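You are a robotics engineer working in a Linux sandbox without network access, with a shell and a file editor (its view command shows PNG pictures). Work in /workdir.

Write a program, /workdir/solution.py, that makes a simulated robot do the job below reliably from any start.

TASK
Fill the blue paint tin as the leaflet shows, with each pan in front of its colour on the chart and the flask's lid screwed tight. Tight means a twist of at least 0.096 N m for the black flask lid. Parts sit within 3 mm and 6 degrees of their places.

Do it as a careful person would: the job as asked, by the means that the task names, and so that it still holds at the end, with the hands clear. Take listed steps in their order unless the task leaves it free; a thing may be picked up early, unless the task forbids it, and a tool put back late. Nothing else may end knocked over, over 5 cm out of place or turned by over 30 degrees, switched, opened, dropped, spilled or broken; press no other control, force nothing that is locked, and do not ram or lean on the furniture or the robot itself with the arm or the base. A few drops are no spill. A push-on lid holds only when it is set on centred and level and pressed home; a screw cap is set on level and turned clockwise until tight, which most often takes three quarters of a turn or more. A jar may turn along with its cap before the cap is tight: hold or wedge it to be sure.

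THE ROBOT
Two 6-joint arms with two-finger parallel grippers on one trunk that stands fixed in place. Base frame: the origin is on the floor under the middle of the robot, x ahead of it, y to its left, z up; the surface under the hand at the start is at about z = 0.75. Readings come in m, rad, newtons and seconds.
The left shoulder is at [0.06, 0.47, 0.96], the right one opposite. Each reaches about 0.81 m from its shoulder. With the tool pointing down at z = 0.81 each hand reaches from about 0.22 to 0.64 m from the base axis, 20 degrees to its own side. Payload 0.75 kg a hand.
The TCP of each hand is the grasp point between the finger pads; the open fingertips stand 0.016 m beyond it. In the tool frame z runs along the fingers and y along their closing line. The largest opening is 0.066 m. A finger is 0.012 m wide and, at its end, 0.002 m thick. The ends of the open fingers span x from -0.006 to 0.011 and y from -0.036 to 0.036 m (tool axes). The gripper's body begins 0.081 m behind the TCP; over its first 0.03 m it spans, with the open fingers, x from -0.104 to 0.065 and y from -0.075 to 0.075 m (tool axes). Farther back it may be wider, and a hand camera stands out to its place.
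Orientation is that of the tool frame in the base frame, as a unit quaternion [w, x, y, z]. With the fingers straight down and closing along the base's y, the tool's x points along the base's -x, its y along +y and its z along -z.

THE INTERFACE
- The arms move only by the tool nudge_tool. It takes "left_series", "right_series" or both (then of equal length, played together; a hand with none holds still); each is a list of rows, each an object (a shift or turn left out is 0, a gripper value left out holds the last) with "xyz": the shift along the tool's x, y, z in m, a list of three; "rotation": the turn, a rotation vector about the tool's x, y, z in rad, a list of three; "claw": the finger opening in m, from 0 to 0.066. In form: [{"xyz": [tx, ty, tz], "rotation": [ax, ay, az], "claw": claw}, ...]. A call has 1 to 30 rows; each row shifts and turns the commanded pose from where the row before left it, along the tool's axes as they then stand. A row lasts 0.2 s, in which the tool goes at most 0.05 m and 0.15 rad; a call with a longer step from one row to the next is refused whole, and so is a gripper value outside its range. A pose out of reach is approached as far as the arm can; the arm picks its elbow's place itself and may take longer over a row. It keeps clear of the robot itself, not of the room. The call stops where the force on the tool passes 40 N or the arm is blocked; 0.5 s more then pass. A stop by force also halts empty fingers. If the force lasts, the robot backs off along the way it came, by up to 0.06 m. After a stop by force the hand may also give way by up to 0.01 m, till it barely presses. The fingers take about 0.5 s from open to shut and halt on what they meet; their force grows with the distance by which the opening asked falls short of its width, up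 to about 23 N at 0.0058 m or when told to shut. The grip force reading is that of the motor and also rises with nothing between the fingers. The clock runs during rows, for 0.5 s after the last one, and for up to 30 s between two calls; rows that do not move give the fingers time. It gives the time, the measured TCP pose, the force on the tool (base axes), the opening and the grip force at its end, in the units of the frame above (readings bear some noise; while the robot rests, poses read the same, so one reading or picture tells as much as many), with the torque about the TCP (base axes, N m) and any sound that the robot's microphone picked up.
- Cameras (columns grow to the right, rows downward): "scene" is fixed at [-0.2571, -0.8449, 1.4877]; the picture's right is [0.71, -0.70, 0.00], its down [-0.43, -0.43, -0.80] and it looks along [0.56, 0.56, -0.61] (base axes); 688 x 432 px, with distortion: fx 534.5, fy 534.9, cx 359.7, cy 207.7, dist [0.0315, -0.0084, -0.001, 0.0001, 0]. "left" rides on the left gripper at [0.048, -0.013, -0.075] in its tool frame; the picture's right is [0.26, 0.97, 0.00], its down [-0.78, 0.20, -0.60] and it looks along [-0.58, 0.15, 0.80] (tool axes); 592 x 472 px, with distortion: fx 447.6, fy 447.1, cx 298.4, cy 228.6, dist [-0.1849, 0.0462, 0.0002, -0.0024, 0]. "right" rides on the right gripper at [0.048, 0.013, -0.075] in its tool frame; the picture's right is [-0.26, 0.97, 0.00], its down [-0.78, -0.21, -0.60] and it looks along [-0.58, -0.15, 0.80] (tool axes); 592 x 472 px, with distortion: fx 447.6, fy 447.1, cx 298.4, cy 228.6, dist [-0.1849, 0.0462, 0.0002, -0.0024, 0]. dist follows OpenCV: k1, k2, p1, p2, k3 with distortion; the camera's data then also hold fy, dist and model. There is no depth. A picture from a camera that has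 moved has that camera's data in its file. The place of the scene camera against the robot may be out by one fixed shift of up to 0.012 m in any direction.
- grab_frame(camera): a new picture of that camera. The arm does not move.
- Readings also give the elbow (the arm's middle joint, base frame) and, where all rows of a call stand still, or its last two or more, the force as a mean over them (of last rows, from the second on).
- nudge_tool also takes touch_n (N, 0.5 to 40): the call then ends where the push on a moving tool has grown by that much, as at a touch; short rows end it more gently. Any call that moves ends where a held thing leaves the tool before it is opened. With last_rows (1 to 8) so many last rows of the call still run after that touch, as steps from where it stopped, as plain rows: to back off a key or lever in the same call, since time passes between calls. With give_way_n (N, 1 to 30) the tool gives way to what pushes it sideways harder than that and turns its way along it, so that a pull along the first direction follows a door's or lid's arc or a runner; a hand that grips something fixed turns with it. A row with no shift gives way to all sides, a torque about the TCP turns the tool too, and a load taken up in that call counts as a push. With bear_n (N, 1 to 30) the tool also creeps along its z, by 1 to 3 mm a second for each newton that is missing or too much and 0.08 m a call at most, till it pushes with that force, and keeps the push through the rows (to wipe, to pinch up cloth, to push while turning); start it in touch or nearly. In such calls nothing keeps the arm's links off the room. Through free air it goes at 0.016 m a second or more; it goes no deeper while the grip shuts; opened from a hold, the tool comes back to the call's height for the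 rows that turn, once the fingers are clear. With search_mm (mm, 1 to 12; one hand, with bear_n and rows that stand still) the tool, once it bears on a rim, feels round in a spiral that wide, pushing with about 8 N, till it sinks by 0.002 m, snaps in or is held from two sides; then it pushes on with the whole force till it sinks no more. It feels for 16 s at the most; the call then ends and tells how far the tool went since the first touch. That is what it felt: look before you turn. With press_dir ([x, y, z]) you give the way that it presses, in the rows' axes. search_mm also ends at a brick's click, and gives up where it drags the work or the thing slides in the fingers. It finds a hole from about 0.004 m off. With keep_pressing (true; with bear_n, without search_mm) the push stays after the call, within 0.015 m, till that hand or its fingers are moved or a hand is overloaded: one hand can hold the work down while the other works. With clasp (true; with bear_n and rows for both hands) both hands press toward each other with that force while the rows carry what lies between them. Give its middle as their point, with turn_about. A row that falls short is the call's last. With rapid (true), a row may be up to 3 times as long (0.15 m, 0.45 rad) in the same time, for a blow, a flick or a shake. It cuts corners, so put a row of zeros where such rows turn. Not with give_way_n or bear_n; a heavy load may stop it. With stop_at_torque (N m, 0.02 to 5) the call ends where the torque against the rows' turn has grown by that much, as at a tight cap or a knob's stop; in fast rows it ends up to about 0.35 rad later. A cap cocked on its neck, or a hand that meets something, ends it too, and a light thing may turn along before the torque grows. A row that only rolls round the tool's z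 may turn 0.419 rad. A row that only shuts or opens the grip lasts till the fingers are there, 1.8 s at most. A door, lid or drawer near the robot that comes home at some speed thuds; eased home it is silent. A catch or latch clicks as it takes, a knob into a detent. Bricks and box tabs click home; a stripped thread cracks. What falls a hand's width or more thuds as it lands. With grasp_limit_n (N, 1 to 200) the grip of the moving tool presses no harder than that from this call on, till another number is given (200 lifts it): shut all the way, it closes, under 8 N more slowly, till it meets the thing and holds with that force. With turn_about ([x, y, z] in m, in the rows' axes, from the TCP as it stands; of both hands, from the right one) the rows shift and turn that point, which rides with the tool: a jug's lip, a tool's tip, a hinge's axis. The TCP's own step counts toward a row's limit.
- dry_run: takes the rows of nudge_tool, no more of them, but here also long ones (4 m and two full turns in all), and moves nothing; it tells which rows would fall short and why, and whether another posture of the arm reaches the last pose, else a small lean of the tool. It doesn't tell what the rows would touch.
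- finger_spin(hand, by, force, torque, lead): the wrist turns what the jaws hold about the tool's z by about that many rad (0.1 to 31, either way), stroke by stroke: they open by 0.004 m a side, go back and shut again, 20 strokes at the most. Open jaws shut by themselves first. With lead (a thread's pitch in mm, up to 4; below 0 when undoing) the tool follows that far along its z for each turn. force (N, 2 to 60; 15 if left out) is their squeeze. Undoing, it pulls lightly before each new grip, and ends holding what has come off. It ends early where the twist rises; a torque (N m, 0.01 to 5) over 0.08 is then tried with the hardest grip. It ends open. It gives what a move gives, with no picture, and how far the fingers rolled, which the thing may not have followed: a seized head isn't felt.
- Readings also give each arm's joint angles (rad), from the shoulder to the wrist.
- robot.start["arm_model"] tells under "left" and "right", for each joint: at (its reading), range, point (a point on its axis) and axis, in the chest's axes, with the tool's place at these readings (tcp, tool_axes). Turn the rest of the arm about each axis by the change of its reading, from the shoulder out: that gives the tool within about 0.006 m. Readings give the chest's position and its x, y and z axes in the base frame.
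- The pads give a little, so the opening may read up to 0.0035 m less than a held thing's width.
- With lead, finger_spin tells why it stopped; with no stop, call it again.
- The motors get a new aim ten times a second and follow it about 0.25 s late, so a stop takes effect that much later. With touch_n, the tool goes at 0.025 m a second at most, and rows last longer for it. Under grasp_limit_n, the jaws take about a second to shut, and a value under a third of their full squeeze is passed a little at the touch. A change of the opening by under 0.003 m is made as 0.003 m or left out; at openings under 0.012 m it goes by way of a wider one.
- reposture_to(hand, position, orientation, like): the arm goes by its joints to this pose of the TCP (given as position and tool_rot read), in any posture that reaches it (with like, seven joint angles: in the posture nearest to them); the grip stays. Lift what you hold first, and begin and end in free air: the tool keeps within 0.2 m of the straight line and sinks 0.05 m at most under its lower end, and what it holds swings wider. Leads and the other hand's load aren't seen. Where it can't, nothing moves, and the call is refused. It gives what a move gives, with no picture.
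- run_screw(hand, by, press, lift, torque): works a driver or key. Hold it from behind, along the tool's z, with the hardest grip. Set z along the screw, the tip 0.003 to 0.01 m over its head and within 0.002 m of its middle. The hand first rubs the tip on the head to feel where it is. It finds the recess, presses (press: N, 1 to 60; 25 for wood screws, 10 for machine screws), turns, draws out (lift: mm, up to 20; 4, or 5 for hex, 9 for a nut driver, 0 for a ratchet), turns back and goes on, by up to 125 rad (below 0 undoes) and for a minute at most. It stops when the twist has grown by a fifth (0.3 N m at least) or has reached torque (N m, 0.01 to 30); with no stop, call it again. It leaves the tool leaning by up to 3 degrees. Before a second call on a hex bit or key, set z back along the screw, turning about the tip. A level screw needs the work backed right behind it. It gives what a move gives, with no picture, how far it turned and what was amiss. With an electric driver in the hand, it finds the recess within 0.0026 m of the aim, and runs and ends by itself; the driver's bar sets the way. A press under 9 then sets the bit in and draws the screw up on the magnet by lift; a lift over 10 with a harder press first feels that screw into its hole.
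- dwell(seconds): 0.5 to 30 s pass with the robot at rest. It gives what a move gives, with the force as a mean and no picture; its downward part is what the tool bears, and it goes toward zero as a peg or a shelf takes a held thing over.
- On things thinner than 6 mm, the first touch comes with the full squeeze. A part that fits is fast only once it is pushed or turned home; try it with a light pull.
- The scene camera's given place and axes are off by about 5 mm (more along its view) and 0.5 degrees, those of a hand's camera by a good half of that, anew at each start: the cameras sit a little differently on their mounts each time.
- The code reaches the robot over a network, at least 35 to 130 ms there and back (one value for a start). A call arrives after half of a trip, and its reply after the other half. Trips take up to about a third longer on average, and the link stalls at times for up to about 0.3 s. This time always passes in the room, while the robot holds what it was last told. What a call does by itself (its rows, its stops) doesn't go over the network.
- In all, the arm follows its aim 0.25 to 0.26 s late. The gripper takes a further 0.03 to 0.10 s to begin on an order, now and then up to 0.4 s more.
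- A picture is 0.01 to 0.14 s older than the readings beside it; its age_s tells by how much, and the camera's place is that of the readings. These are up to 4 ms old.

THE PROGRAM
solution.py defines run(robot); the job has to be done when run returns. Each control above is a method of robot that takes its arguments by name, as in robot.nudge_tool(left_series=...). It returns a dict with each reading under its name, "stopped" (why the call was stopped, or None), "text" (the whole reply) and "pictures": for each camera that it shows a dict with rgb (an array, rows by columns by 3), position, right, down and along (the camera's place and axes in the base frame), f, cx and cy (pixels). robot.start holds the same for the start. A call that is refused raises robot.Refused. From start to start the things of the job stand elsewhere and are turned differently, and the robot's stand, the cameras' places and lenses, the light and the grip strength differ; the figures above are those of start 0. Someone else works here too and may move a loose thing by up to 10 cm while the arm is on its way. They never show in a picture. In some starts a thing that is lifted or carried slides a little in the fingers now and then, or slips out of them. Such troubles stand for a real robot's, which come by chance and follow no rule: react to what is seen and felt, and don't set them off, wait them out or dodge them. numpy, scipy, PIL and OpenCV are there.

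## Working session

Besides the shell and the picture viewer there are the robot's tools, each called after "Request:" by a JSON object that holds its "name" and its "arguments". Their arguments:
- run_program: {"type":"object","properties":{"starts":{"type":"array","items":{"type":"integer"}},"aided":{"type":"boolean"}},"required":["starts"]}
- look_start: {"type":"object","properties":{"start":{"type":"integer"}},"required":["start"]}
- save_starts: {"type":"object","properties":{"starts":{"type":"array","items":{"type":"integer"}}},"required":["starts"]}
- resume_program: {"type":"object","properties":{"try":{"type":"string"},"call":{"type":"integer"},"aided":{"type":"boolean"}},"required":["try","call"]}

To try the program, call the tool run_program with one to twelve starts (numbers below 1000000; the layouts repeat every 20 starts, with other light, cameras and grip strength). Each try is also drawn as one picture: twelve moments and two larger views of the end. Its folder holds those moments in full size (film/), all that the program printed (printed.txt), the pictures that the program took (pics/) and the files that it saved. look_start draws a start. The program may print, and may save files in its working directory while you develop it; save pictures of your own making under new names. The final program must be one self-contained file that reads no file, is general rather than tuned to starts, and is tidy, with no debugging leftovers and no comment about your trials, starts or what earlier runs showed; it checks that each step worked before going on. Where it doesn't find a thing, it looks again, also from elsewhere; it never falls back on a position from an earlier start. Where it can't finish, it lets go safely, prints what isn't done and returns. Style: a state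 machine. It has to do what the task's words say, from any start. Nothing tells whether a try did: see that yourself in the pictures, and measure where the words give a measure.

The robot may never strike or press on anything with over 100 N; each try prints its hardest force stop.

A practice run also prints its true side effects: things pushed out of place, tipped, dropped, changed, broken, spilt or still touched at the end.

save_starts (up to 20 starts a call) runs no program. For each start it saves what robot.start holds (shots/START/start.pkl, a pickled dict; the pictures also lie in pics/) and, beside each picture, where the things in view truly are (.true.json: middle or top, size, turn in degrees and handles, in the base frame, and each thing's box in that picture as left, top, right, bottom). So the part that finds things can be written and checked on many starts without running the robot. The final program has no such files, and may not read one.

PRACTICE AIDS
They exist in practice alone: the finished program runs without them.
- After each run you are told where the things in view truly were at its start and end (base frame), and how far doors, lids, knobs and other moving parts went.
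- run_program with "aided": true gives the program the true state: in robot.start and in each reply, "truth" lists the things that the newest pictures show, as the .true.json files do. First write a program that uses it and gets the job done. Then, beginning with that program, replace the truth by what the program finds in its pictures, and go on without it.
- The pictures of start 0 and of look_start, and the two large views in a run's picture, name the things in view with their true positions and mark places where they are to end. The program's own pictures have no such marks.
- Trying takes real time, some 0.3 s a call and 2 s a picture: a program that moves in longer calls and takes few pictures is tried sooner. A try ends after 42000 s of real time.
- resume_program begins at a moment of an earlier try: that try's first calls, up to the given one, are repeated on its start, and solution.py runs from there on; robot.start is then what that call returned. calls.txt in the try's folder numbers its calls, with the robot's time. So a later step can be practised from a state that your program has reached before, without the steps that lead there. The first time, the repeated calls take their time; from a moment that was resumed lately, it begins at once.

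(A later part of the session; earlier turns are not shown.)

```bash
cd /workdir && cat src/arm.py src/kin.py src/devlog.py
```

```text
TIP = flat(4.33, 0, 15.2)
STIFFNESS = np.array([40.0, 160.0, 170.0, 30.0, 35.0, 17.0])
WIDEST = 66.0
BOARD_GUESS = 756.0


def tip_pose(hand, q):
    return pose(*fk(hand, q)) @ TIP


def tip_joints(hand, T):
    T = T @ inverse(TIP)
    return ik(hand, T[:3, 3], T[:3, :3])


def tip_jacobian(hand, q):
    p, R, points, axes = chain(hand, q)
    return np.vstack([np.cross(axes, p + R @ TIP[:3, 3] - points).T, axes.T])


class Skew:
    """Takes joint readings to true fingertip poses in the tin's axes.

    The anchor is the tin's place in the base frame; what remains is a Gaussian process over the joint angles.
    The tin is loose, so it is allowed to creep a little with each touch.
    """

    ANCHOR_SPREAD = np.array([0.03, 0.03, 0.015, 0.004, 0.004, 0.1]) ** 2
    CREEP = np.array([0.5 * MM, 0.5 * MM, 0, 0, 0, 0.004]) ** 2

    def __init__(self, hand):
        self.hand = hand
        self.anchor, self.samples, self.seen, self.touches = flat(0, 0, BOARD_GUESS), [], [], 0

    def read(self, q):
        return inverse(self.anchor) @ tip_pose(self.hand, q)

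    def features(self, q, touches):
        R = self.anchor[:3, :3].T
        return q, block_diag(R, R) @ tip_jacobian(self.hand, q), lever(self.read(q)[:3, 3]), touches

    def kernel(self, a, others):
        """Covariance between the error at one posture and those at others, side by side."""
        q, J, A, touches = (np.array(column) for column in zip(*others))
        d2 = (q - a[0]) ** 2
        k = 0.03 ** 2 + 0.005 ** 2 * np.exp(-d2 / 2 / 0.2 ** 2) \
            + 0.006 ** 2 * np.exp(-d2.sum(1, keepdims=True) / 2 / 0.7 ** 2)
        loose = self.ANCHOR_SPREAD + np.outer(np.minimum(touches, a[3]), self.CREEP)
        return (np.einsum("aj,nj,nbj->anb", a[1], k, J) + np.einsum("aj,nj,nbj->anb", a[2], loose, A)).reshape(6, -1)

    def learn(self, q, T, covariance):
        self.samples.append((q, T, covariance + np.diag([0.15 * MM] * 3 + [0.001] * 3) ** 2, self.touches))
        if len(self.samples) > 40:
            Q = np.array([s[0] for s in self.samples])
            del self.samples[int((np.linalg.norm(Q[:, None] - Q, axis=2) + 9 * np.tri(len(Q))).min(1).argmin())]
        self.solve()
        if len(self.samples) < 12:
            w = self.ANCHOR_SPREAD * (np.hstack([s[2].T for s in self.seen]) @ self.weights)
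            self.anchor = self.anchor @ inverse(step(w * [1, 1, 1, 0, 0, 1]))
            self.solve()

    def solve(self):
        self.seen = [self.features(s[0], s[3]) for s in self.samples]
        K = np.vstack([self.kernel(s, self.seen) for s in self.seen]) + block_diag(*(s[2] for s in self.samples))
        self.inverse = np.linalg.inv(K)
        self.weights = self.inverse @ np.concatenate([difference(s[1], self.read(s[0])) for s in self.samples])

    def rebase(self, change):
        """The tin has been moved: change takes poses in its old axes to its new ones."""
        self.anchor = self.anchor @ inverse(change)
        self.samples = [(q, change @ T, covariance, touches) for q, T, covariance, touches in self.samples]
        self.touches += 100
        if self.samples:
            self.solve()

    def mean(self, q):
        return self.kernel(self.features(q, self.touches), self.seen) @ self.weights if self.seen else np.zeros(6)

    def covariance(self, q):
        here = self.features(q, self.touches)
        k = self.kernel(here, self.seen) if self.seen else None
        return self.kernel(here, [here]) - (k @ self.inverse @ k.T if self.seen else 0)

    def pose(self, q):
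        return shifted(self.read(q), self.mean(q))

    def joints(self, T, near):
        """The joint readings at which the fingertips lie at T, or None."""
        q = tip_joints(self.hand, self.anchor @ T)
        q = near if q is None else q
        for _ in range(3):
            if q is not None:
                q = tip_joints(self.hand, self.anchor @ shifted(T, -self.mean(q)))
        return q


class Play:
    """Where the soft joints rest against their command: they sag with their load and trail by their friction.

    A Kalman filter tracks the error of the commanded pose as reckoned, and for each joint its sag,
    its friction and how that grows with the load.
    """

    SHAKE = np.diag(np.repeat([0.6 * MM, 0.0018], 3)) ** 2
    SCATTER = np.diag([1.0, 1.8, 1.1, 1.2, 1.2, 1.2]) ** 2 * 1e-6
    DRIFT = np.diag(np.repeat([0.03 * MM, 0.00025], 3)) ** 2

    def __init__(self, hand):
        self.hand = hand
        self.state = np.ravel([[0, 2.8, 3, 10, 6, 0], [4.8, 2, 5, 1, 1.3, 4], [0, 1.45, 0.8, 0, 0, 0]]) * 1e-3
        spread = np.ravel([[0] * 6, [0, 0.7, 1, 8, 8, 0], [1.5, 1.5, 2, 1, 1, 1.5], [0, 0.4, 0.4, 0, 0, 0]]) * 1e-3
        self.P = np.diag(spread ** 2)

    def terms(self, q, way):
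        load = gravity(self.hand, q)
        return np.hstack([np.diag(load), -np.eye(6) * way, -np.diag(way * np.abs(load))])

    def lag(self, q, way=0):
        return self.terms(q, way) @ self.state

    def restart(self, q, spread):
        """The commanded pose as guessed from the readings alone, good to so many rad at each joint."""
        p, R = fk(self.hand, q - self.lag(q))
        B = lever(-p) @ jacobian(self.hand, q) * spread
        self.P = block_diag(B @ B.T, self.P[6:, 6:])
        return pose(p, R)

    def learn(self, aim, q, way):
        """Takes in where the joints came to rest; returns the correction of the commanded pose."""
        p, moved = fk(self.hand, aim)[0], np.abs(way) >= 1
        to_joints = np.linalg.inv(jacobian(self.hand, aim))
        self.P[:6, :6] += lever(-p) @ self.DRIFT @ lever(-p).T
        H = np.hstack([to_joints @ lever(p), self.terms(q, way)])[moved]
        S = H @ self.P @ H.T + (to_joints @ self.SHAKE @ to_joints.T + self.SCATTER)[moved][:, moved]
        miss = (q - aim - self.lag(q, way))[moved]
        gain = self.P @ H.T @ np.linalg.inv(S * max(1, miss @ np.linalg.solve(S, miss) / 30))
        self.P -= gain @ H @ self.P
        change = gain @ miss
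        self.state += change[6:]
        self.state[6:] = np.maximum(self.state[6:], 0)
        return step(change[:6])


class Arm:
    """One arm. Its poses are those of the point between the fingertips, as they truly are, in the tin's axes."""

    def __init__(self, robot, hand):
        self.robot, self.hand, self.side = robot, hand, -SIGN[hand]
        self.skew, self.play = Skew(hand), Play(hand)
        self.take(robot.start)
        self.command = self.play.restart(self.q, 0.004)
        self.mount = inverse(tip_pose(hand, self.q)) @ View(robot.start["pictures"][hand]).T
        self.parked = False

    def take(self, reply):
        self.reply = reply
        self.q = read_joints(self.hand, reply)
        self.gap = reply[self.hand + "_finger_gap"] / MM

    def pose(self):
        return self.skew.pose(self.q)

    def joints(self, T):
        return self.skew.joints(T, self.q)

    def twist(self):
        """The torque with which the wrist's motor turns the hand clockwise, its friction included."""
        return -np.dot(self.reply[self.hand + "_wrist_torque"], fk(self.hand, self.q)[1][:, 2])

    def strain(self, T):
        """What it costs the arm to hold this pose: more near full stretch, infinite out of reach."""
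        q = self.joints(T)
        if q is None or q[2] < 0.62 or np.any(q < Q_LOW + 0.1) or np.any(q > Q_HIGH - 0.1):
            return np.inf
        return (max(1.0 - q[2], 0) / 0.15) ** 2 + (max(abs(q[5]) - 2.2, 0) / 0.4) ** 2

    def send(self, aims, claw=None, rest=1, **options):
        """Commands these joint angles, one row each (more where a step is long)."""
        poses = []
        for q in aims:
            start, goal = poses[-1] if poses else self.command, pose(*fk(self.hand, q))
            d = difference(goal, start)
            n = int(max(np.linalg.norm(d[:3]) / 0.045, np.linalg.norm(d[3:]) / 0.14)) + 1
            poses += [shifted(start, d * (i + 1) / n) for i in range(n)]
        poses += [None] * rest
        while poses:
            rows = []
            for T in poses[:30]:
                d = np.zeros(6) if T is None else np.round(unstep(inverse(self.command) @ T), 4)
                self.command = self.command @ step(d)
                rows.append({"xyz": d[:3].tolist(), "rotation": d[3:].tolist()})
                if claw is not None:
                    rows[-1]["claw"] = round(min(claw, WIDEST) * MM, 4)
            del poses[:30]
            self.take(self.robot.nudge_tool(**{self.hand + "_series": rows}, **options))
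            if self.reply["stopped"]:
                self.command = self.play.restart(self.q, 0.012)
                raise Trouble(f"the {self.hand} arm stopped: {self.reply['stopped']}")

    def path(self, q, goal, pace):
        """Joint angles along the straight way from q to the goal; the wrist rolls the way its range allows."""
        start, end = self.skew.pose(q), self.joints(goal)
        if end is None:
            raise Trouble(f"a pose is out of the {self.hand} arm's reach")
        roll = SIGN[self.hand] * (end[5] - q[5])
        d = difference(goal @ flat(0, 0, 0, -roll), start)
        n = int(max(np.linalg.norm(d[:3]) / (pace * MM), np.linalg.norm(difference(goal, start)[3:]) / 0.11,
                    abs(roll) / 0.13)) + 1
        between = (self.joints(shifted(start, d * i / n) @ flat(0, 0, 0, roll * i / n)) for i in range(1, n))
        return np.array([q] + [q for q in between if q is not None] + [end])

    def move(self, *goals, pace=25, forces=None, **options):
        """Goes straight from goal to goal, pace mm a row, with each joint's play taken up beforehand.

        With forces (N, one for each goal) the joints are also bent so far that the fingertips press there.
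        """
        q, way, bend, aims = self.q, np.zeros(6), np.zeros(6), []
        for i, goal in enumerate(goals):
            path = self.path(q, goal, pace)
            q, before = path[-1], bend
            if forces is not None:
                bend = self.skew.features(q, 0)[1][:3].T @ forces[i] / STIFFNESS
            ways = np.diff(path, axis=0) * (len(path) - 1) / 0.8e-3
            for k, (point, pull) in enumerate(zip(path, np.vstack([ways[:1], ways]))):
                way = np.where(np.abs(pull) >= 1, np.sign(pull), way if i else pull)
                aims.append(point + before + (bend - before) * k / (len(path) - 1) - self.play.lag(point, way))
        self.send(aims, **options)
        if forces is None:
            self.command = self.play.learn(aims[-1], self.q, way) @ self.command

    def settle(self, goal, within=1.0, tries=3, **options):
        """Moves until the readings put the fingertips within so many mm of the goal."""
        for _ in range(tries):
            self.move(goal, **options)
            d = difference(goal, self.pose())
            if np.linalg.norm(d[:3]) < within * MM and np.linalg.norm(d[3:]) < within * 0.015:
                break

    def travel(self, goal, height, **options):
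        """Goes to the goal by a way on which the fingertips keep at least so many mm above the board."""
        lifted = [raised(T, height - T[2, 3] / MM) for T in (self.pose(), goal) if T[2, 3] < (height - 2) * MM]
        self.move(*lifted, goal, **options)

    def grip(self, gap, **options):
        """Sets the fingers' opening in mm, with the joints amid their play so that they keep still."""
        self.send([self.q - self.play.lag(self.q)], claw=gap, rest=3, **options)

    def picture(self):
        view = View(self.robot.grab_frame(camera=self.hand)["pictures"][self.hand])
        view.T = self.pose() @ self.mount
        for hull in finger_hulls(self.gap):
            view.cover(apply(inverse(self.mount), hull))
        return view

    def find_mount(self, view):
        """Finds the camera's true place on the gripper from the outline of the fingertips."""
        view.masked = np.zeros_like(view.masked)
        edges, C = finger_edges(self.gap), inverse(self.mount)
        dark = cv2.GaussianBlur(np.minimum(view.hsv[..., 2], 0.45), (0, 0), 1.5)
        shifts = np.stack(np.meshgrid(*[np.arange(-10, 11) * MM] * 3), -1).reshape(-1, 3)
        n = outline(view, C, edges[::2])[1]
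        uv = view.pixel(apply(C, edges[None, ::2, :3] + shifts[:, None]))
        score = np.tanh((sample(dark, uv + 4 * n) - sample(dark, uv - 4 * n)) / 0.15).sum(1)
        fit = align(view, C @ pose(shifts[score.argmax()]), lambda eye: edges, [0.003] * 3 + [0.004] * 3, (6, 4, 3, 2))
        if fit.share > 0.8:
            self.mount = inverse(fit.C)
        return fit.share > 0.8

    def viewpoint(self, target, yaw, away):
        """A pose from which the camera, so many mm away, has the target (mm) in the clear part of its picture."""
        for tilt in (-0.2, 0.0, 0.2, 0.4):
            camera = facing(yaw, tilt) @ self.mount[:3, :3]
            T = pose((np.array(target) - away * camera @ [0, -0.15, 1]) * MM, camera) @ inverse(self.mount)
            if self.strain(T) < 4:
                return T
        return None


class Trouble(Exception):
    """A step did not go as planned."""
from collections import namedtuple
from itertools import islice

import numpy as np
import cv2
from scipy.linalg import block_diag
from scipy.optimize import linear_sum_assignment
from scipy.spatial.transform import Rotation

HANDS = ("left", "right")
SIGN = {"left": -1.0, "right": 1.0}
SHOULDER = {"left": np.array([0.06, 0.47, 0.96]), "right": np.array([0.06, -0.47, 0.96])}
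UPPER = np.array([0.05955, 0.0, 0.3])
FOREARM, HAND = 0.3, 0.1997
Q_LOW = np.array([-3.05, -1.81, 0.035, -3.05, -1.83, -3.05])
Q_HIGH = np.array([3.05, 1.22, 3.10, 3.05, 2.19, 3.05])
EX, EY, EZ = np.eye(3)
DOWN = np.diag([-1.0, 1.0, -1.0])


def exp(v):
    return cv2.Rodrigues(np.asarray(v, float).reshape(3, 1))[0]


def log(R):
    return Rotation.from_matrix(R).as_rotvec()


def wrap(a, period=2 * np.pi):
    return (a + period / 2) % period - period / 2


def chain(hand, q):
    """TCP position, tool axes, and each joint's point and axis."""
    s = SIGN[hand]
    R, p = np.eye(3), SHOULDER[hand]
    points, axes = [], []
    links = (0 * EZ, UPPER, 0 * EZ, FOREARM * EZ, 0 * EZ, HAND * EZ)
    for angle, axis, link in zip(q, (s * EZ, EY, EY, s * EZ, EY, s * EZ), links):
        points.append(p)
        axes.append(R @ axis)
        R = R @ exp(axis * angle)
        p = p + R @ link
    return p, R, np.array(points), np.array(axes)


def fk(hand, q):
    return chain(hand, q)[:2]


def jacobian(hand, q):
    p, _, points, axes = chain(hand, q)
    return np.vstack([np.cross(axes, p - points).T, axes.T])


def gravity(hand, q):
    """Roughly the torque, in N m, that the arm's weight puts on each joint."""
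    _, R, points, axes = chain(hand, q)
    masses = ((0.7, points[1:3].mean(0), 2), (0.6, points[2:5:2].mean(0), 3), (0.9, points[4] + 0.09 * R[:, 2], 6))
    return sum(-9.81 * kg * np.cross(axes, at - points)[:, 2] * (np.arange(6) < joints) for kg, at, joints in masses)


def ik(hand, p, R):
    """Elbow-up joint angles for a TCP pose, or None if it is out of reach."""
    s = SIGN[hand]
    w = p - HAND * R[:, 2] - SHOULDER[hand]
    upper, bend = np.hypot(UPPER[0], UPPER[2]), np.arctan2(UPPER[0], UPPER[2])
    c = (w @ w - upper ** 2 - FOREARM ** 2) / (2 * upper * FOREARM)
    if abs(c) > 1:
        return None
    elbow = np.arccos(c)
    q1 = s * np.arctan2(w[1], w[0])
    lean = np.arctan2(np.hypot(w[0], w[1]), w[2])
    q2 = lean - np.arctan2(FOREARM * np.sin(elbow), upper + FOREARM * c) - bend
    q3 = elbow + bend
    M = (exp(s * q1 * EZ) @ exp((q2 + q3) * EY)).T @ R
    q5 = np.arccos(np.clip(M[2, 2], -1, 1))
    return np.array([q1, q2, q3, s * np.arctan2(M[1, 2], M[0, 2]), q5, s * np.arctan2(M[2, 1], -M[2, 0])])


def read_joints(hand, reply):
    """Joint angles, sharpened by the finer readings of the TCP and the elbow."""
    q = np.delete(np.array(reply[hand + "_joint angles"], float), 2)
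    p, R, points, axes = chain(hand, q)
    J = jacobian(hand, q)
    Je = np.cross(axes, points[2] - points).T * [1, 1, 0, 0, 0, 0]
    w, x, y, z = reply[hand + "_tool_rot"]
    turn = log(Rotation.from_quat([x, y, z, w]).as_matrix() @ R.T)
    A = np.vstack([np.eye(6) / 6e-4, J[:3] / 1e-4, J[3:] / 7e-4, Je / 1e-4])
    b = np.r_[np.zeros(6), (reply[hand + "_position"] - p) / 1e-4, turn / 7e-4,
              (reply[hand + "_elbow"] - points[2]) / 1e-4]
    return q + np.linalg.lstsq(A, b, rcond=None)[0]


def facing(yaw=0.0, tilt=0.0):
    """Tool axes pointing down, turned by yaw, the fingers leaning away from the camera by tilt."""
    return exp(yaw * EZ) @ exp(-tilt * EY) @ DOWN


import pickle, time
np.set_printoptions(precision=1,suppress=True,linewidth=200)
LOG=[];NCALL=[0]
def fmt(T): return None if T is None else np.r_[T[:3,3]/MM,np.degrees(log(T[:3,:3]))]
_take=Arm.take
_send=Arm.send
def send(self,aims,**k):
    q0=self.q.copy()
    try: _send(self,aims,**k)
    finally:
        LOG.append(dict(h=self.hand,q0=q0,q=self.q.copy(),aims=np.array(aims),r={a:b for a,b in self.reply.items() if a!='pictures'},k=k,play=self.play.state.copy(),pose=self.pose()))
        t=self.reply['text']
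        if self.reply['stopped'] or 'hear' in t or 'sound' in t or 'thud' in t or 'click' in t or 'crack' in t: print('   TEXT',[l for l in t.split('\n') if not l.startswith(('left_','right_','chest'))])
Arm.send=send
_learn=Play.learn
def learn(self,aim,q,way):
    LOG[-1]['learn']=(q-aim,way,0,tip_jacobian(self.hand,q));E=_learn(self,aim,q,way);LOG[-1]['E']=E;return E
Play.learn=learn
_move=Arm.move
def move(self,*goals,**k):
    _move(self,*goals,**k);LOG[-1]['goal']=goals[-1];LOG[-1]['forces']=k.get('forces')
    if k.get('pace',25)<=10: print('     move',k.get('pace'),difference(self.pose(),goals[-1])*1000,'q3 %.2f'%self.q[2])
Arm.move=move
_look=Job.look
def look(self):
    T0=self.arm.pose();v=_look(self);NCALL[0]+=1
    print('   look',NCALL[0],self.arm.hand,v.anchored,difference(self.arm.pose(),T0)*1000,'t',self.arm.reply['t'])
    LOG.append(dict(h=self.arm.hand,q=self.arm.q.copy(),T=v.T,mount=self.arm.mount,gap=self.arm.gap,held=self.held,part=self.part and self.part.name,anchor=self.arm.skew.anchor,anchored=v.anchored))
    return v
Job.look=look
_fit=Part.fit
def fit(self,view,T,spread,search):
    r=_fit(self,view,T,spread,search)
    if search!=10 or spread[2] is not None and np.ndim(spread)==1 and spread[2]==0.0007: print('     fit',self.name,round(r[1],2),fmt(r[0]))
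    return r
Part.fit=fit
_note=Job.note_parts
def note(self,view,heights=(0,)):
    s=_note(self,view,heights);print('     seen',[(p.name,(p.pose[:3,3]/MM).round().astype(int).tolist()) for p in s]);return s
Job.note_parts=note
def traced(name):
    f=getattr(Job,name)
    def g(self):
        if name not in('choose',): print(name.upper(),self.part and self.part.name)
        r=f(self)
        if name=='choose' and r==self.pick:
            p=self.plan;print('PLAN',self.part.name,p.arm.hand,'cost %.1f'%p.cost,'tilt %.0f'%np.degrees(np.arccos(-p.hold[2,2])),'final' if p.final else fmt(p.goal))
        if name=='pick' and self.held is not None: print('     gap',self.arm.gap,'held',fmt(self.plan.hold@self.held))
        if name=='turn': print('     twists',np.round(np.array(self.part.twists[-14:])*100),len(self.part.twists),fmt(self.arm.pose()@self.held))
        if name=='locate_tin': print('     anchor',fmt(self.arms[0].skew.anchor))
        return r
    setattr(Job,name,g)
for n in 'prepare locate_tin survey choose search pick carry set_down insert lower lay_in cap release recover finish turn regrip inspect'.split():
    if hasattr(Job,n): traced(n)
def run(robot):
    job=Job(robot)
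    try: job.run()
    finally:
        pickle.dump(LOG,open('log.pkl','wb'))
        state=dict(parts=[(type(p).__name__,p.__dict__) for p in job.parts],arms=[dict(skew=a.skew.__dict__,play=a.play.__dict__,command=a.command,mount=a.mount,parked=a.parked) for a in job.arms],held=job.held,plan=job.plan and job.plan._replace(arm=job.plan.arm.hand)._asdict())
        pickle.dump(state,open('state.pkl','wb'))
```

```bash
cd /workdir && cat src/vis.py; cat build.sh ov.py
```

```text
MM = 1e-3
LIGHT, CHROMA, WARM, COOL, VIVID = range(5)


def pose(p, R=np.eye(3)):
    T = np.eye(4)
    T[:3, :3], T[:3, 3] = R, p
    return T


def flat(x, y, z, yaw=0.0):
    """A level pose, its place given in mm."""
    return pose(np.array([x, y, z]) * MM, exp(yaw * EZ))


def inverse(T):
    return pose(-T[:3, :3].T @ T[:3, 3], T[:3, :3].T)


def apply(T, X):
    return np.asarray(X) @ T[:3, :3].T + T[:3, 3]


def step(d):
    return pose(d[:3], exp(d[3:]))


def unstep(T):
    return np.r_[T[:3, 3], log(T[:3, :3])]


def difference(A, B):
    """Shift and turn, in the outer axes, that take B to A."""
    return np.r_[A[:3, 3] - B[:3, 3], log(A[:3, :3] @ B[:3, :3].T)]


def shifted(T, d):
    return pose(T[:3, 3] + d[:3], exp(d[3:]) @ T[:3, :3] if len(d) > 3 else T[:3, :3])


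def heading(T):
    return np.arctan2(T[1, 0], T[0, 0])


def level(T):
    return pose(T[:3, 3], exp(heading(T) * EZ))


def raised(T, mm):
    return shifted(T, EZ * mm * MM)


def turned(T, point, yaw):
    """The pose turned about the upright through the point."""
    return pose(point, exp(yaw * EZ)) @ pose(-point) @ T


def cross_matrix(v):
    return np.cross(np.eye(3), v)


def lever(p):
    """Takes a small shift and turn about the origin to the same motion about the point p."""
    return np.block([[np.eye(3), -cross_matrix(p)], [np.zeros((3, 3)), np.eye(3)]])


def sample(image, uv):
    uv = np.asarray(uv, np.float32)
    rows = uv.reshape(len(uv), -1, 2)
    out = cv2.remap(image, rows[..., 0], rows[..., 1], cv2.INTER_LINEAR, borderMode=cv2.BORDER_REPLICATE)
    return out.reshape(uv.shape[:-1] + image.shape[2:])


class View:
    """One picture, with the camera's pose T and the channels in which edges are sought."""

    def __init__(self, picture):
        self.focal = np.array([picture["f"], picture.get("fy", picture["f"])], float)
        self.centre = np.array([picture["cx"], picture["cy"]], float)
        self.dist = np.array(picture.get("dist", np.zeros(5)), float)
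        u, _, v = np.linalg.svd(np.stack([picture["right"], picture["down"], picture["along"]], 1))
        self.T = pose(picture["position"], u @ v)
        rgb = cv2.GaussianBlur(np.asarray(picture["rgb"], np.float32), (0, 0), 0.7)
        high, low = rgb.max(2), rgb.min(2)
        plain = (high - low < 0.3 * high) & (high >= np.percentile(high, 60))
        white = np.percentile(rgb[plain] if plain.sum() > 500 else rgb.reshape(-1, 3), 80, axis=0)
        self.rgb = (rgb / np.maximum(white, 1)).astype(np.float32)
        self.hsv = cv2.cvtColor(self.rgb, cv2.COLOR_RGB2HSV)
        high, low = self.rgb.max(2), self.rgb.min(2)
        self.size = np.array(high.shape[::-1])
        red, blue = self.rgb[..., 0], self.rgb[..., 2]
        cool = cv2.GaussianBlur(np.clip(4 * (blue - red) / (blue + red + 0.05), -0.2, 0.5), (0, 0), 1.0)
        self.channels = np.stack([self.rgb.mean(2), high - low, red - blue, cool, (high - low) / (high + 0.05)])
        self.masked = np.zeros(high.shape, bool)

    def pixel(self, Y):
        """Pixels of points given in the camera's axes."""
        z = np.maximum(Y[..., 2], 1e-3)
        x, y = np.clip(Y[..., 0] / z, -1.3, 1.3), np.clip(Y[..., 1] / z, -1.3, 1.3)
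        k1, k2, p1, p2, k3 = self.dist
        r2 = x * x + y * y
        g = 1 + r2 * (k1 + r2 * (k2 + r2 * k3))
        bent = [x * g + 2 * p1 * x * y + p2 * (r2 + 2 * x * x), y * g + p1 * (r2 + 2 * y * y) + 2 * p2 * x * y]
        return np.stack(bent, -1) * self.focal + self.centre

    def project(self, X):
        return self.pixel(apply(inverse(self.T), X))

    def on_plane(self, uv, z):
        """Where the rays through these pixels meet the level plane at z."""
        K = np.array([[self.focal[0], 0, self.centre[0]], [0, self.focal[1], self.centre[1]], [0, 0, 1]])
        plain = cv2.undistortPointsIter(np.asarray(uv, float).reshape(-1, 1, 2), K, self.dist, None, None,
                                        (cv2.TERM_CRITERIA_COUNT, 15, 0)).reshape(-1, 2)
        rays = np.c_[plain, np.ones(len(plain))] @ self.T[:3, :3].T
        return self.T[:3, 3] + rays * ((z - self.T[2, 3]) / np.minimum(rays[:, 2], -1e-3))[:, None]

    def inside(self, uv, margin=3):
        return np.all((uv >= margin) & (uv <= self.size - 1 - margin), -1)

    def clear(self, uv):
        i = np.clip(np.round(uv).astype(int), 0, self.size - 1)
        return self.inside(uv) & ~self.masked[i[..., 1], i[..., 0]]

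    def tinted(self, hues, vivid=0.22):
        hue, saturation, value = np.moveaxis(self.hsv, 2, 0)
        return ((hue - hues[0]) % 360 < hues[1] - hues[0]) & (saturation > vivid) & (value > 0.12) & ~self.masked

    def cover(self, Y, grow=2):
        """Leaves out the pixels behind the hull of these points (camera's axes)."""
        mask = np.zeros(self.masked.shape, np.uint8)
        hull = cv2.convexHull(np.round(self.pixel(Y)).astype(np.int32))
        cv2.fillConvexPoly(mask, hull, 1)
        cv2.polylines(mask, [hull], True, 1, 2 * grow)
        self.masked = self.masked | (mask > 0)

    def patches(self, mask, z):
        """Middle, heading, length, width and filled share of each patch, laid on the level plane at z."""
        mask = cv2.morphologyEx(mask.astype(np.uint8), cv2.MORPH_OPEN, np.ones((3, 3), np.uint8))
        found = []
        for contour in cv2.findContours(mask, cv2.RETR_LIST, cv2.CHAIN_APPROX_NONE)[0]:
            if len(contour) < 20:
                continue
            points = (self.on_plane(contour[:, 0], z)[:, :2] / MM).astype(np.float32)
            middle, (a, b), angle = cv2.minAreaRect(points)
            found.append((np.array(middle), np.radians(angle + 90 * (b > a)), max(a, b), min(a, b),
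                          cv2.contourArea(points) / max(a * b, 1e-6)))
        return found

    def spots(self, image, levels, z, lengths, widths):
        """Middle and heading of the compact patches of this size that stand out at any of the levels."""
        soft = cv2.GaussianBlur(image, (0, 0), 1.5)
        plain = (self.hsv[..., 1] < 0.45) & ~self.masked
        found = []
        for least in levels:
            found += [(-fill, tuple(middle), yaw) for middle, yaw, length, width, fill
                      in self.patches((soft > least) & plain, z)
                      if lengths[0] < length < lengths[1] and widths[0] < width < widths[1] and fill > 0.55]
        kept = []
        for _, middle, yaw in sorted(found):
            if all(np.linalg.norm(np.subtract(middle, other)) > 5 for other, _ in kept):
                kept.append((middle, yaw))
        return kept[:10]


def edge(a, b, high, channel, spacing=2.5, trim=1.0):
    """Rows [point, tangent, side on which the channel is higher, channel] along an edge given in mm."""
    a, b = np.array(a, float), np.array(b, float)
    length = np.linalg.norm(b - a)
    t = (b - a) / length
    s = np.linspace(trim, length - trim, max(2, int(length / spacing)))
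    return np.array([np.r_[(a + t * d) * MM, t, high, channel] for d in s])


def frame(x, y, z, hx, hy, inward, channel, **options):
    """The four edges of a level rectangle; inward is 1 if the channel is higher inside it."""
    rows = []
    for s in (-1, 1):
        rows.append(edge((x + s * hx, y - hy, z), (x + s * hx, y + hy, z), -s * inward * EX, channel, **options))
        rows.append(edge((x - hx, y + s * hy, z), (x + hx, y + s * hy, z), -s * inward * EY, channel, **options))
    return np.vstack(rows)


def ring(radius, z, inward, channel, count=40):
    a = np.arange(count) * 2 * np.pi / count
    out = np.c_[np.cos(a), np.sin(a), 0 * a]
    return np.c_[(out * radius + z * EZ) * MM, np.cross(EZ, out), -inward * out, np.full(count, channel)]


def box_outline(eye, half, top, channel):
    """The silhouette of an upright square box; the channel is higher inside it."""
    rows = []
    for k in range(4):
        out, along = exp(k * np.pi / 2 * EZ)[:, :2].T
        seen = eye @ out > half * MM
        middle = out * half + EZ * top * (not seen)
        rows.append(edge(middle - along * half, middle + along * half, EZ if seen else -out, channel, 2, 3))
        if seen != (eye @ along > half * MM):
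            corner = (out + along) * (half - 0.2)
            rows.append(edge(corner, corner + top * EZ, -out - along, channel, 2, 2))
    return np.vstack(rows)


def block(x, y, z0, z1, hx, hy):
    return np.array([[x - hx, y - hy, z0], [x + hx, y + hy, z1]]) * MM


def corners(box):
    return np.array([[box[i, 0], box[j, 1], box[k, 2]] for i in (0, 1) for j in (0, 1) for k in (0, 1)])


def distance(X, box):
    """The least distance from the points to the box."""
    return np.linalg.norm(np.maximum(np.maximum(box[0] - X, X - box[1]), 0), axis=1).min()


def hidden(X, eye, blocks):
    """Which points lie behind one of the blocks, seen from the eye."""
    d = eye - X
    d = d / np.linalg.norm(d, axis=1)[:, None] + 1e-12
    t = (np.asarray(blocks)[None] - (X + d * 0.4 * MM)[:, None, None]) / d[:, None, None]
    near, far = t.min(2).max(2), t.max(2).min(2)
    return np.any(far > np.maximum(near, 0), 1)


def outline(view, C, edges):
    """Pixels and picture normals (toward the higher side) of edges, C taking them to camera axes."""
    uv = view.pixel(apply(C, edges[:, :3]))
    t = view.pixel(apply(C, edges[:, :3] + edges[:, 3:6] * MM)) - uv
    side = view.pixel(apply(C, edges[:, :3] + edges[:, 6:9] * MM)) - uv
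    n = np.c_[-t[:, 1], t[:, 0]] / (np.linalg.norm(t, axis=1)[:, None] + 1e-9)
    return uv, n * np.sign(np.sum(n * side, 1))[:, None]


def seek(view, uv, n, channel, reach):
    """Distance along each normal to the best rising edge, and that edge's strength."""
    s = np.arange(-reach - 2, reach + 3)
    t = np.c_[-n[:, 1], n[:, 0]]
    grid = uv[:, None, None] + s[None, :, None, None] * n[:, None, None] \
        + np.array([-2, 0, 2])[None, None, :, None] * t[:, None, None]
    profile = np.zeros(grid.shape[:2])
    for c in np.unique(channel):
        profile[channel == c] = sample(view.channels[int(c)], grid[channel == c]).mean(2)
    rise = profile[:, 2:] - profile[:, :-2]
    mid = rise[:, 1:-1]
    peak = view.clear(grid[:, 2:-2, 1]) & (mid >= rise[:, :-2]) & (mid >= rise[:, 2:]) & (mid > 0)
    worth = np.where(peak, np.sqrt(np.clip(mid, 0, 0.25)) * np.exp(-0.6 * (s[2:-2] / reach) ** 2), 0)
    k = worth.argmax(1)
    i = np.arange(len(k))
    a, b, c = rise[i, k], rise[i, k + 1], rise[i, k + 2]
    offset = s[2:-2][k] + 0.5 * (a - c) / np.minimum(a - 2 * b + c, -1e-9)
    return np.where(peak[i, k], offset, 0), np.where(peak[i, k], b, 0)


def best_shift(view, uv, n, channel, reach):
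    """The shift of the whole outline, in pixels, that puts most of it on edges."""
    s = np.arange(-reach, reach + 1, 2)
    shifts = np.stack(np.meshgrid(s, s), -1).reshape(-1, 2)
    score = np.zeros(len(shifts))
    for c in np.unique(channel):
        soft = cv2.GaussianBlur(view.channels[int(c)], (0, 0), 2.0)
        at = np.round(uv[channel == c]).astype(int)[:, None] + shifts[None]
        i = np.clip(at, 0, view.size - 1)
        slope = sum(cv2.Sobel(soft, cv2.CV_32F, 1 - k, k)[i[..., 1], i[..., 0]] * n[channel == c, k, None]
                    for k in (0, 1))
        score += (np.tanh(slope / 0.12) * view.clear(at)).sum(0)
    return shifts[np.argmax(score * np.exp(-0.1 * np.sum(shifts ** 2, 1) / reach ** 2))]


Fit = namedtuple("Fit", "C covariance share count")


def align(view, C, model, spread, reaches=(10, 6, 4, 3, 2), search=0):
    """Fits the pose C (model to camera) of a model to the picture's edges.

    model gives the edges seen from an eye. spread is the covariance of the first guess in the
    model's axes, or its six deviations. share is the part of the outline in view that was matched.
    """
    prior = C
    weight = np.linalg.inv(spread if np.ndim(spread) == 2 else np.diag(np.square(spread)))
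    for reach in ((0,) if search else ()) + tuple(reaches):
        edges = model(inverse(C)[:3, 3])
        edges = edges[view.clear(view.pixel(apply(C, edges[:, :3])))]
        if len(edges) < 8:
            return Fit(prior, np.linalg.inv(weight), 0.0, 0)
        uv, n = outline(view, C, edges)
        if reach:
            offset, strength = seek(view, uv, n, edges[:, 9], reach)
        else:
            offset, strength = n @ best_shift(view, uv, n, edges[:, 9], search), np.ones(len(uv))
        goal = np.sum(uv * n, 1) + offset
        trust = np.clip((strength - 0.012) / 0.06, 0, 1)
        for _ in range(3):
            now, *nudged = (np.sum(view.pixel(apply(T, edges[:, :3])) * n, 1) for T in [C] + [C @ N for N in NUDGES])
            J = (np.array(nudged) - now).T / 1e-5
            r = goal - now
            scale = max(0.5, 0.25 * reach, np.median(np.abs(r[trust >= trust.mean()]))) if reach else 20
            w = trust / (1 + (r / scale) ** 2) ** 2 / min(scale, 2) ** 2 / 2
            H = J.T @ (J * w[:, None]) + weight
            C = C @ step(np.linalg.solve(H, J.T @ (w * r) - weight @ unstep(inverse(prior) @ C)))
    count = int(np.sum((np.abs(r) < 1.2) & (trust > 0.1)))
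    return Fit(C, np.linalg.inv(H), count / len(edges), count)


NUDGES = [step(d * 1e-5) for d in np.eye(6)]
#!/bin/bash
cd /workdir; out=""; for n in "$@"; do out="$out src/$n.py"; done; cat $out > solution.py; python3 -m py_compile solution.py && wc -l solution.py
from dev import *
from mont import mont
loadsrc(globals(),'kin','vis','model','arm','find')
np.set_printoptions(precision=1,suppress=True,linewidth=220)
def fmt(T): return None if T is None else np.r_[T[:3,3]/MM,np.degrees(log(T[:3,:3]))]
def looks(run):
    L=pickle.load(open(run+'/log.pkl','rb'));E=[e for e in L if 'mount' in e]
    P=sorted((f for f in glob.glob(run+'/pics/*.png') if '/000_' not in f),key=lambda f:int(f.split('/')[-1].split('_')[0]))
    P=P[len(P)-len(E):]
    return list(zip(E,P))
def mkview(e,f):
    v=View(loadpic(f));v.T=e['T']
    for hull in finger_hulls(e['gap']): v.cover(apply(inverse(e['mount']),hull))
    return v
def draw(v,items,s=2,gain=1.0):
    im=np.clip((v.rgb*gain)**0.8*255,0,255).astype(np.uint8)[...,::-1];im=cv2.resize(im,None,fx=s,fy=s,interpolation=cv2.INTER_CUBIC)
    for T,model in items:
        C=inverse(v.T)@T;e=model(inverse(C)[:3,3]);e=e[v.clear(v.pixel(apply(C,e[:,:3])))]
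        if not len(e): continue
        uv,n=outline(v,C,e);off,st=seek(v,uv,n,e[:,9],3)
        for p,o,t in zip(uv,off,st):
            ok=abs(o)<1.2 and t>0.018
            cv2.circle(im,tuple(np.round((p+0.5)*s-0.5).astype(int).tolist()),2 if s>1.5 else 1,(0,255,0) if ok else (0,0,255),-1)
    return im
PARTS={'flask':Flask('flask',np.eye(4)),'flask lid':Lid('flask lid',np.eye(4)),'brush':Brush('brush',np.eye(4))}
for c,y in zip(HUES,WELL_YS): PARTS[c+' pan']=Pan(c,y)
if __name__=='__main__':
    LK=looks(sys.argv[1]);ims=[]
    for k in map(int,sys.argv[2:]):
        e,f=LK[k-1];v=mkview(e,f);items=[(np.eye(4),tin_model)]
        if k<len(LK) and e['held'] is not None:
            h=LK[k][0]['held'] if LK[k][0]['held'] is not None else e['held']
            items.append((v.T@inverse(e['mount'])@h,PARTS[e['part']].edges));print(k,f,'held',fmt(h))
        ims.append(draw(v,items,1.6))
    mont(ims,'v/c.png',2)
```

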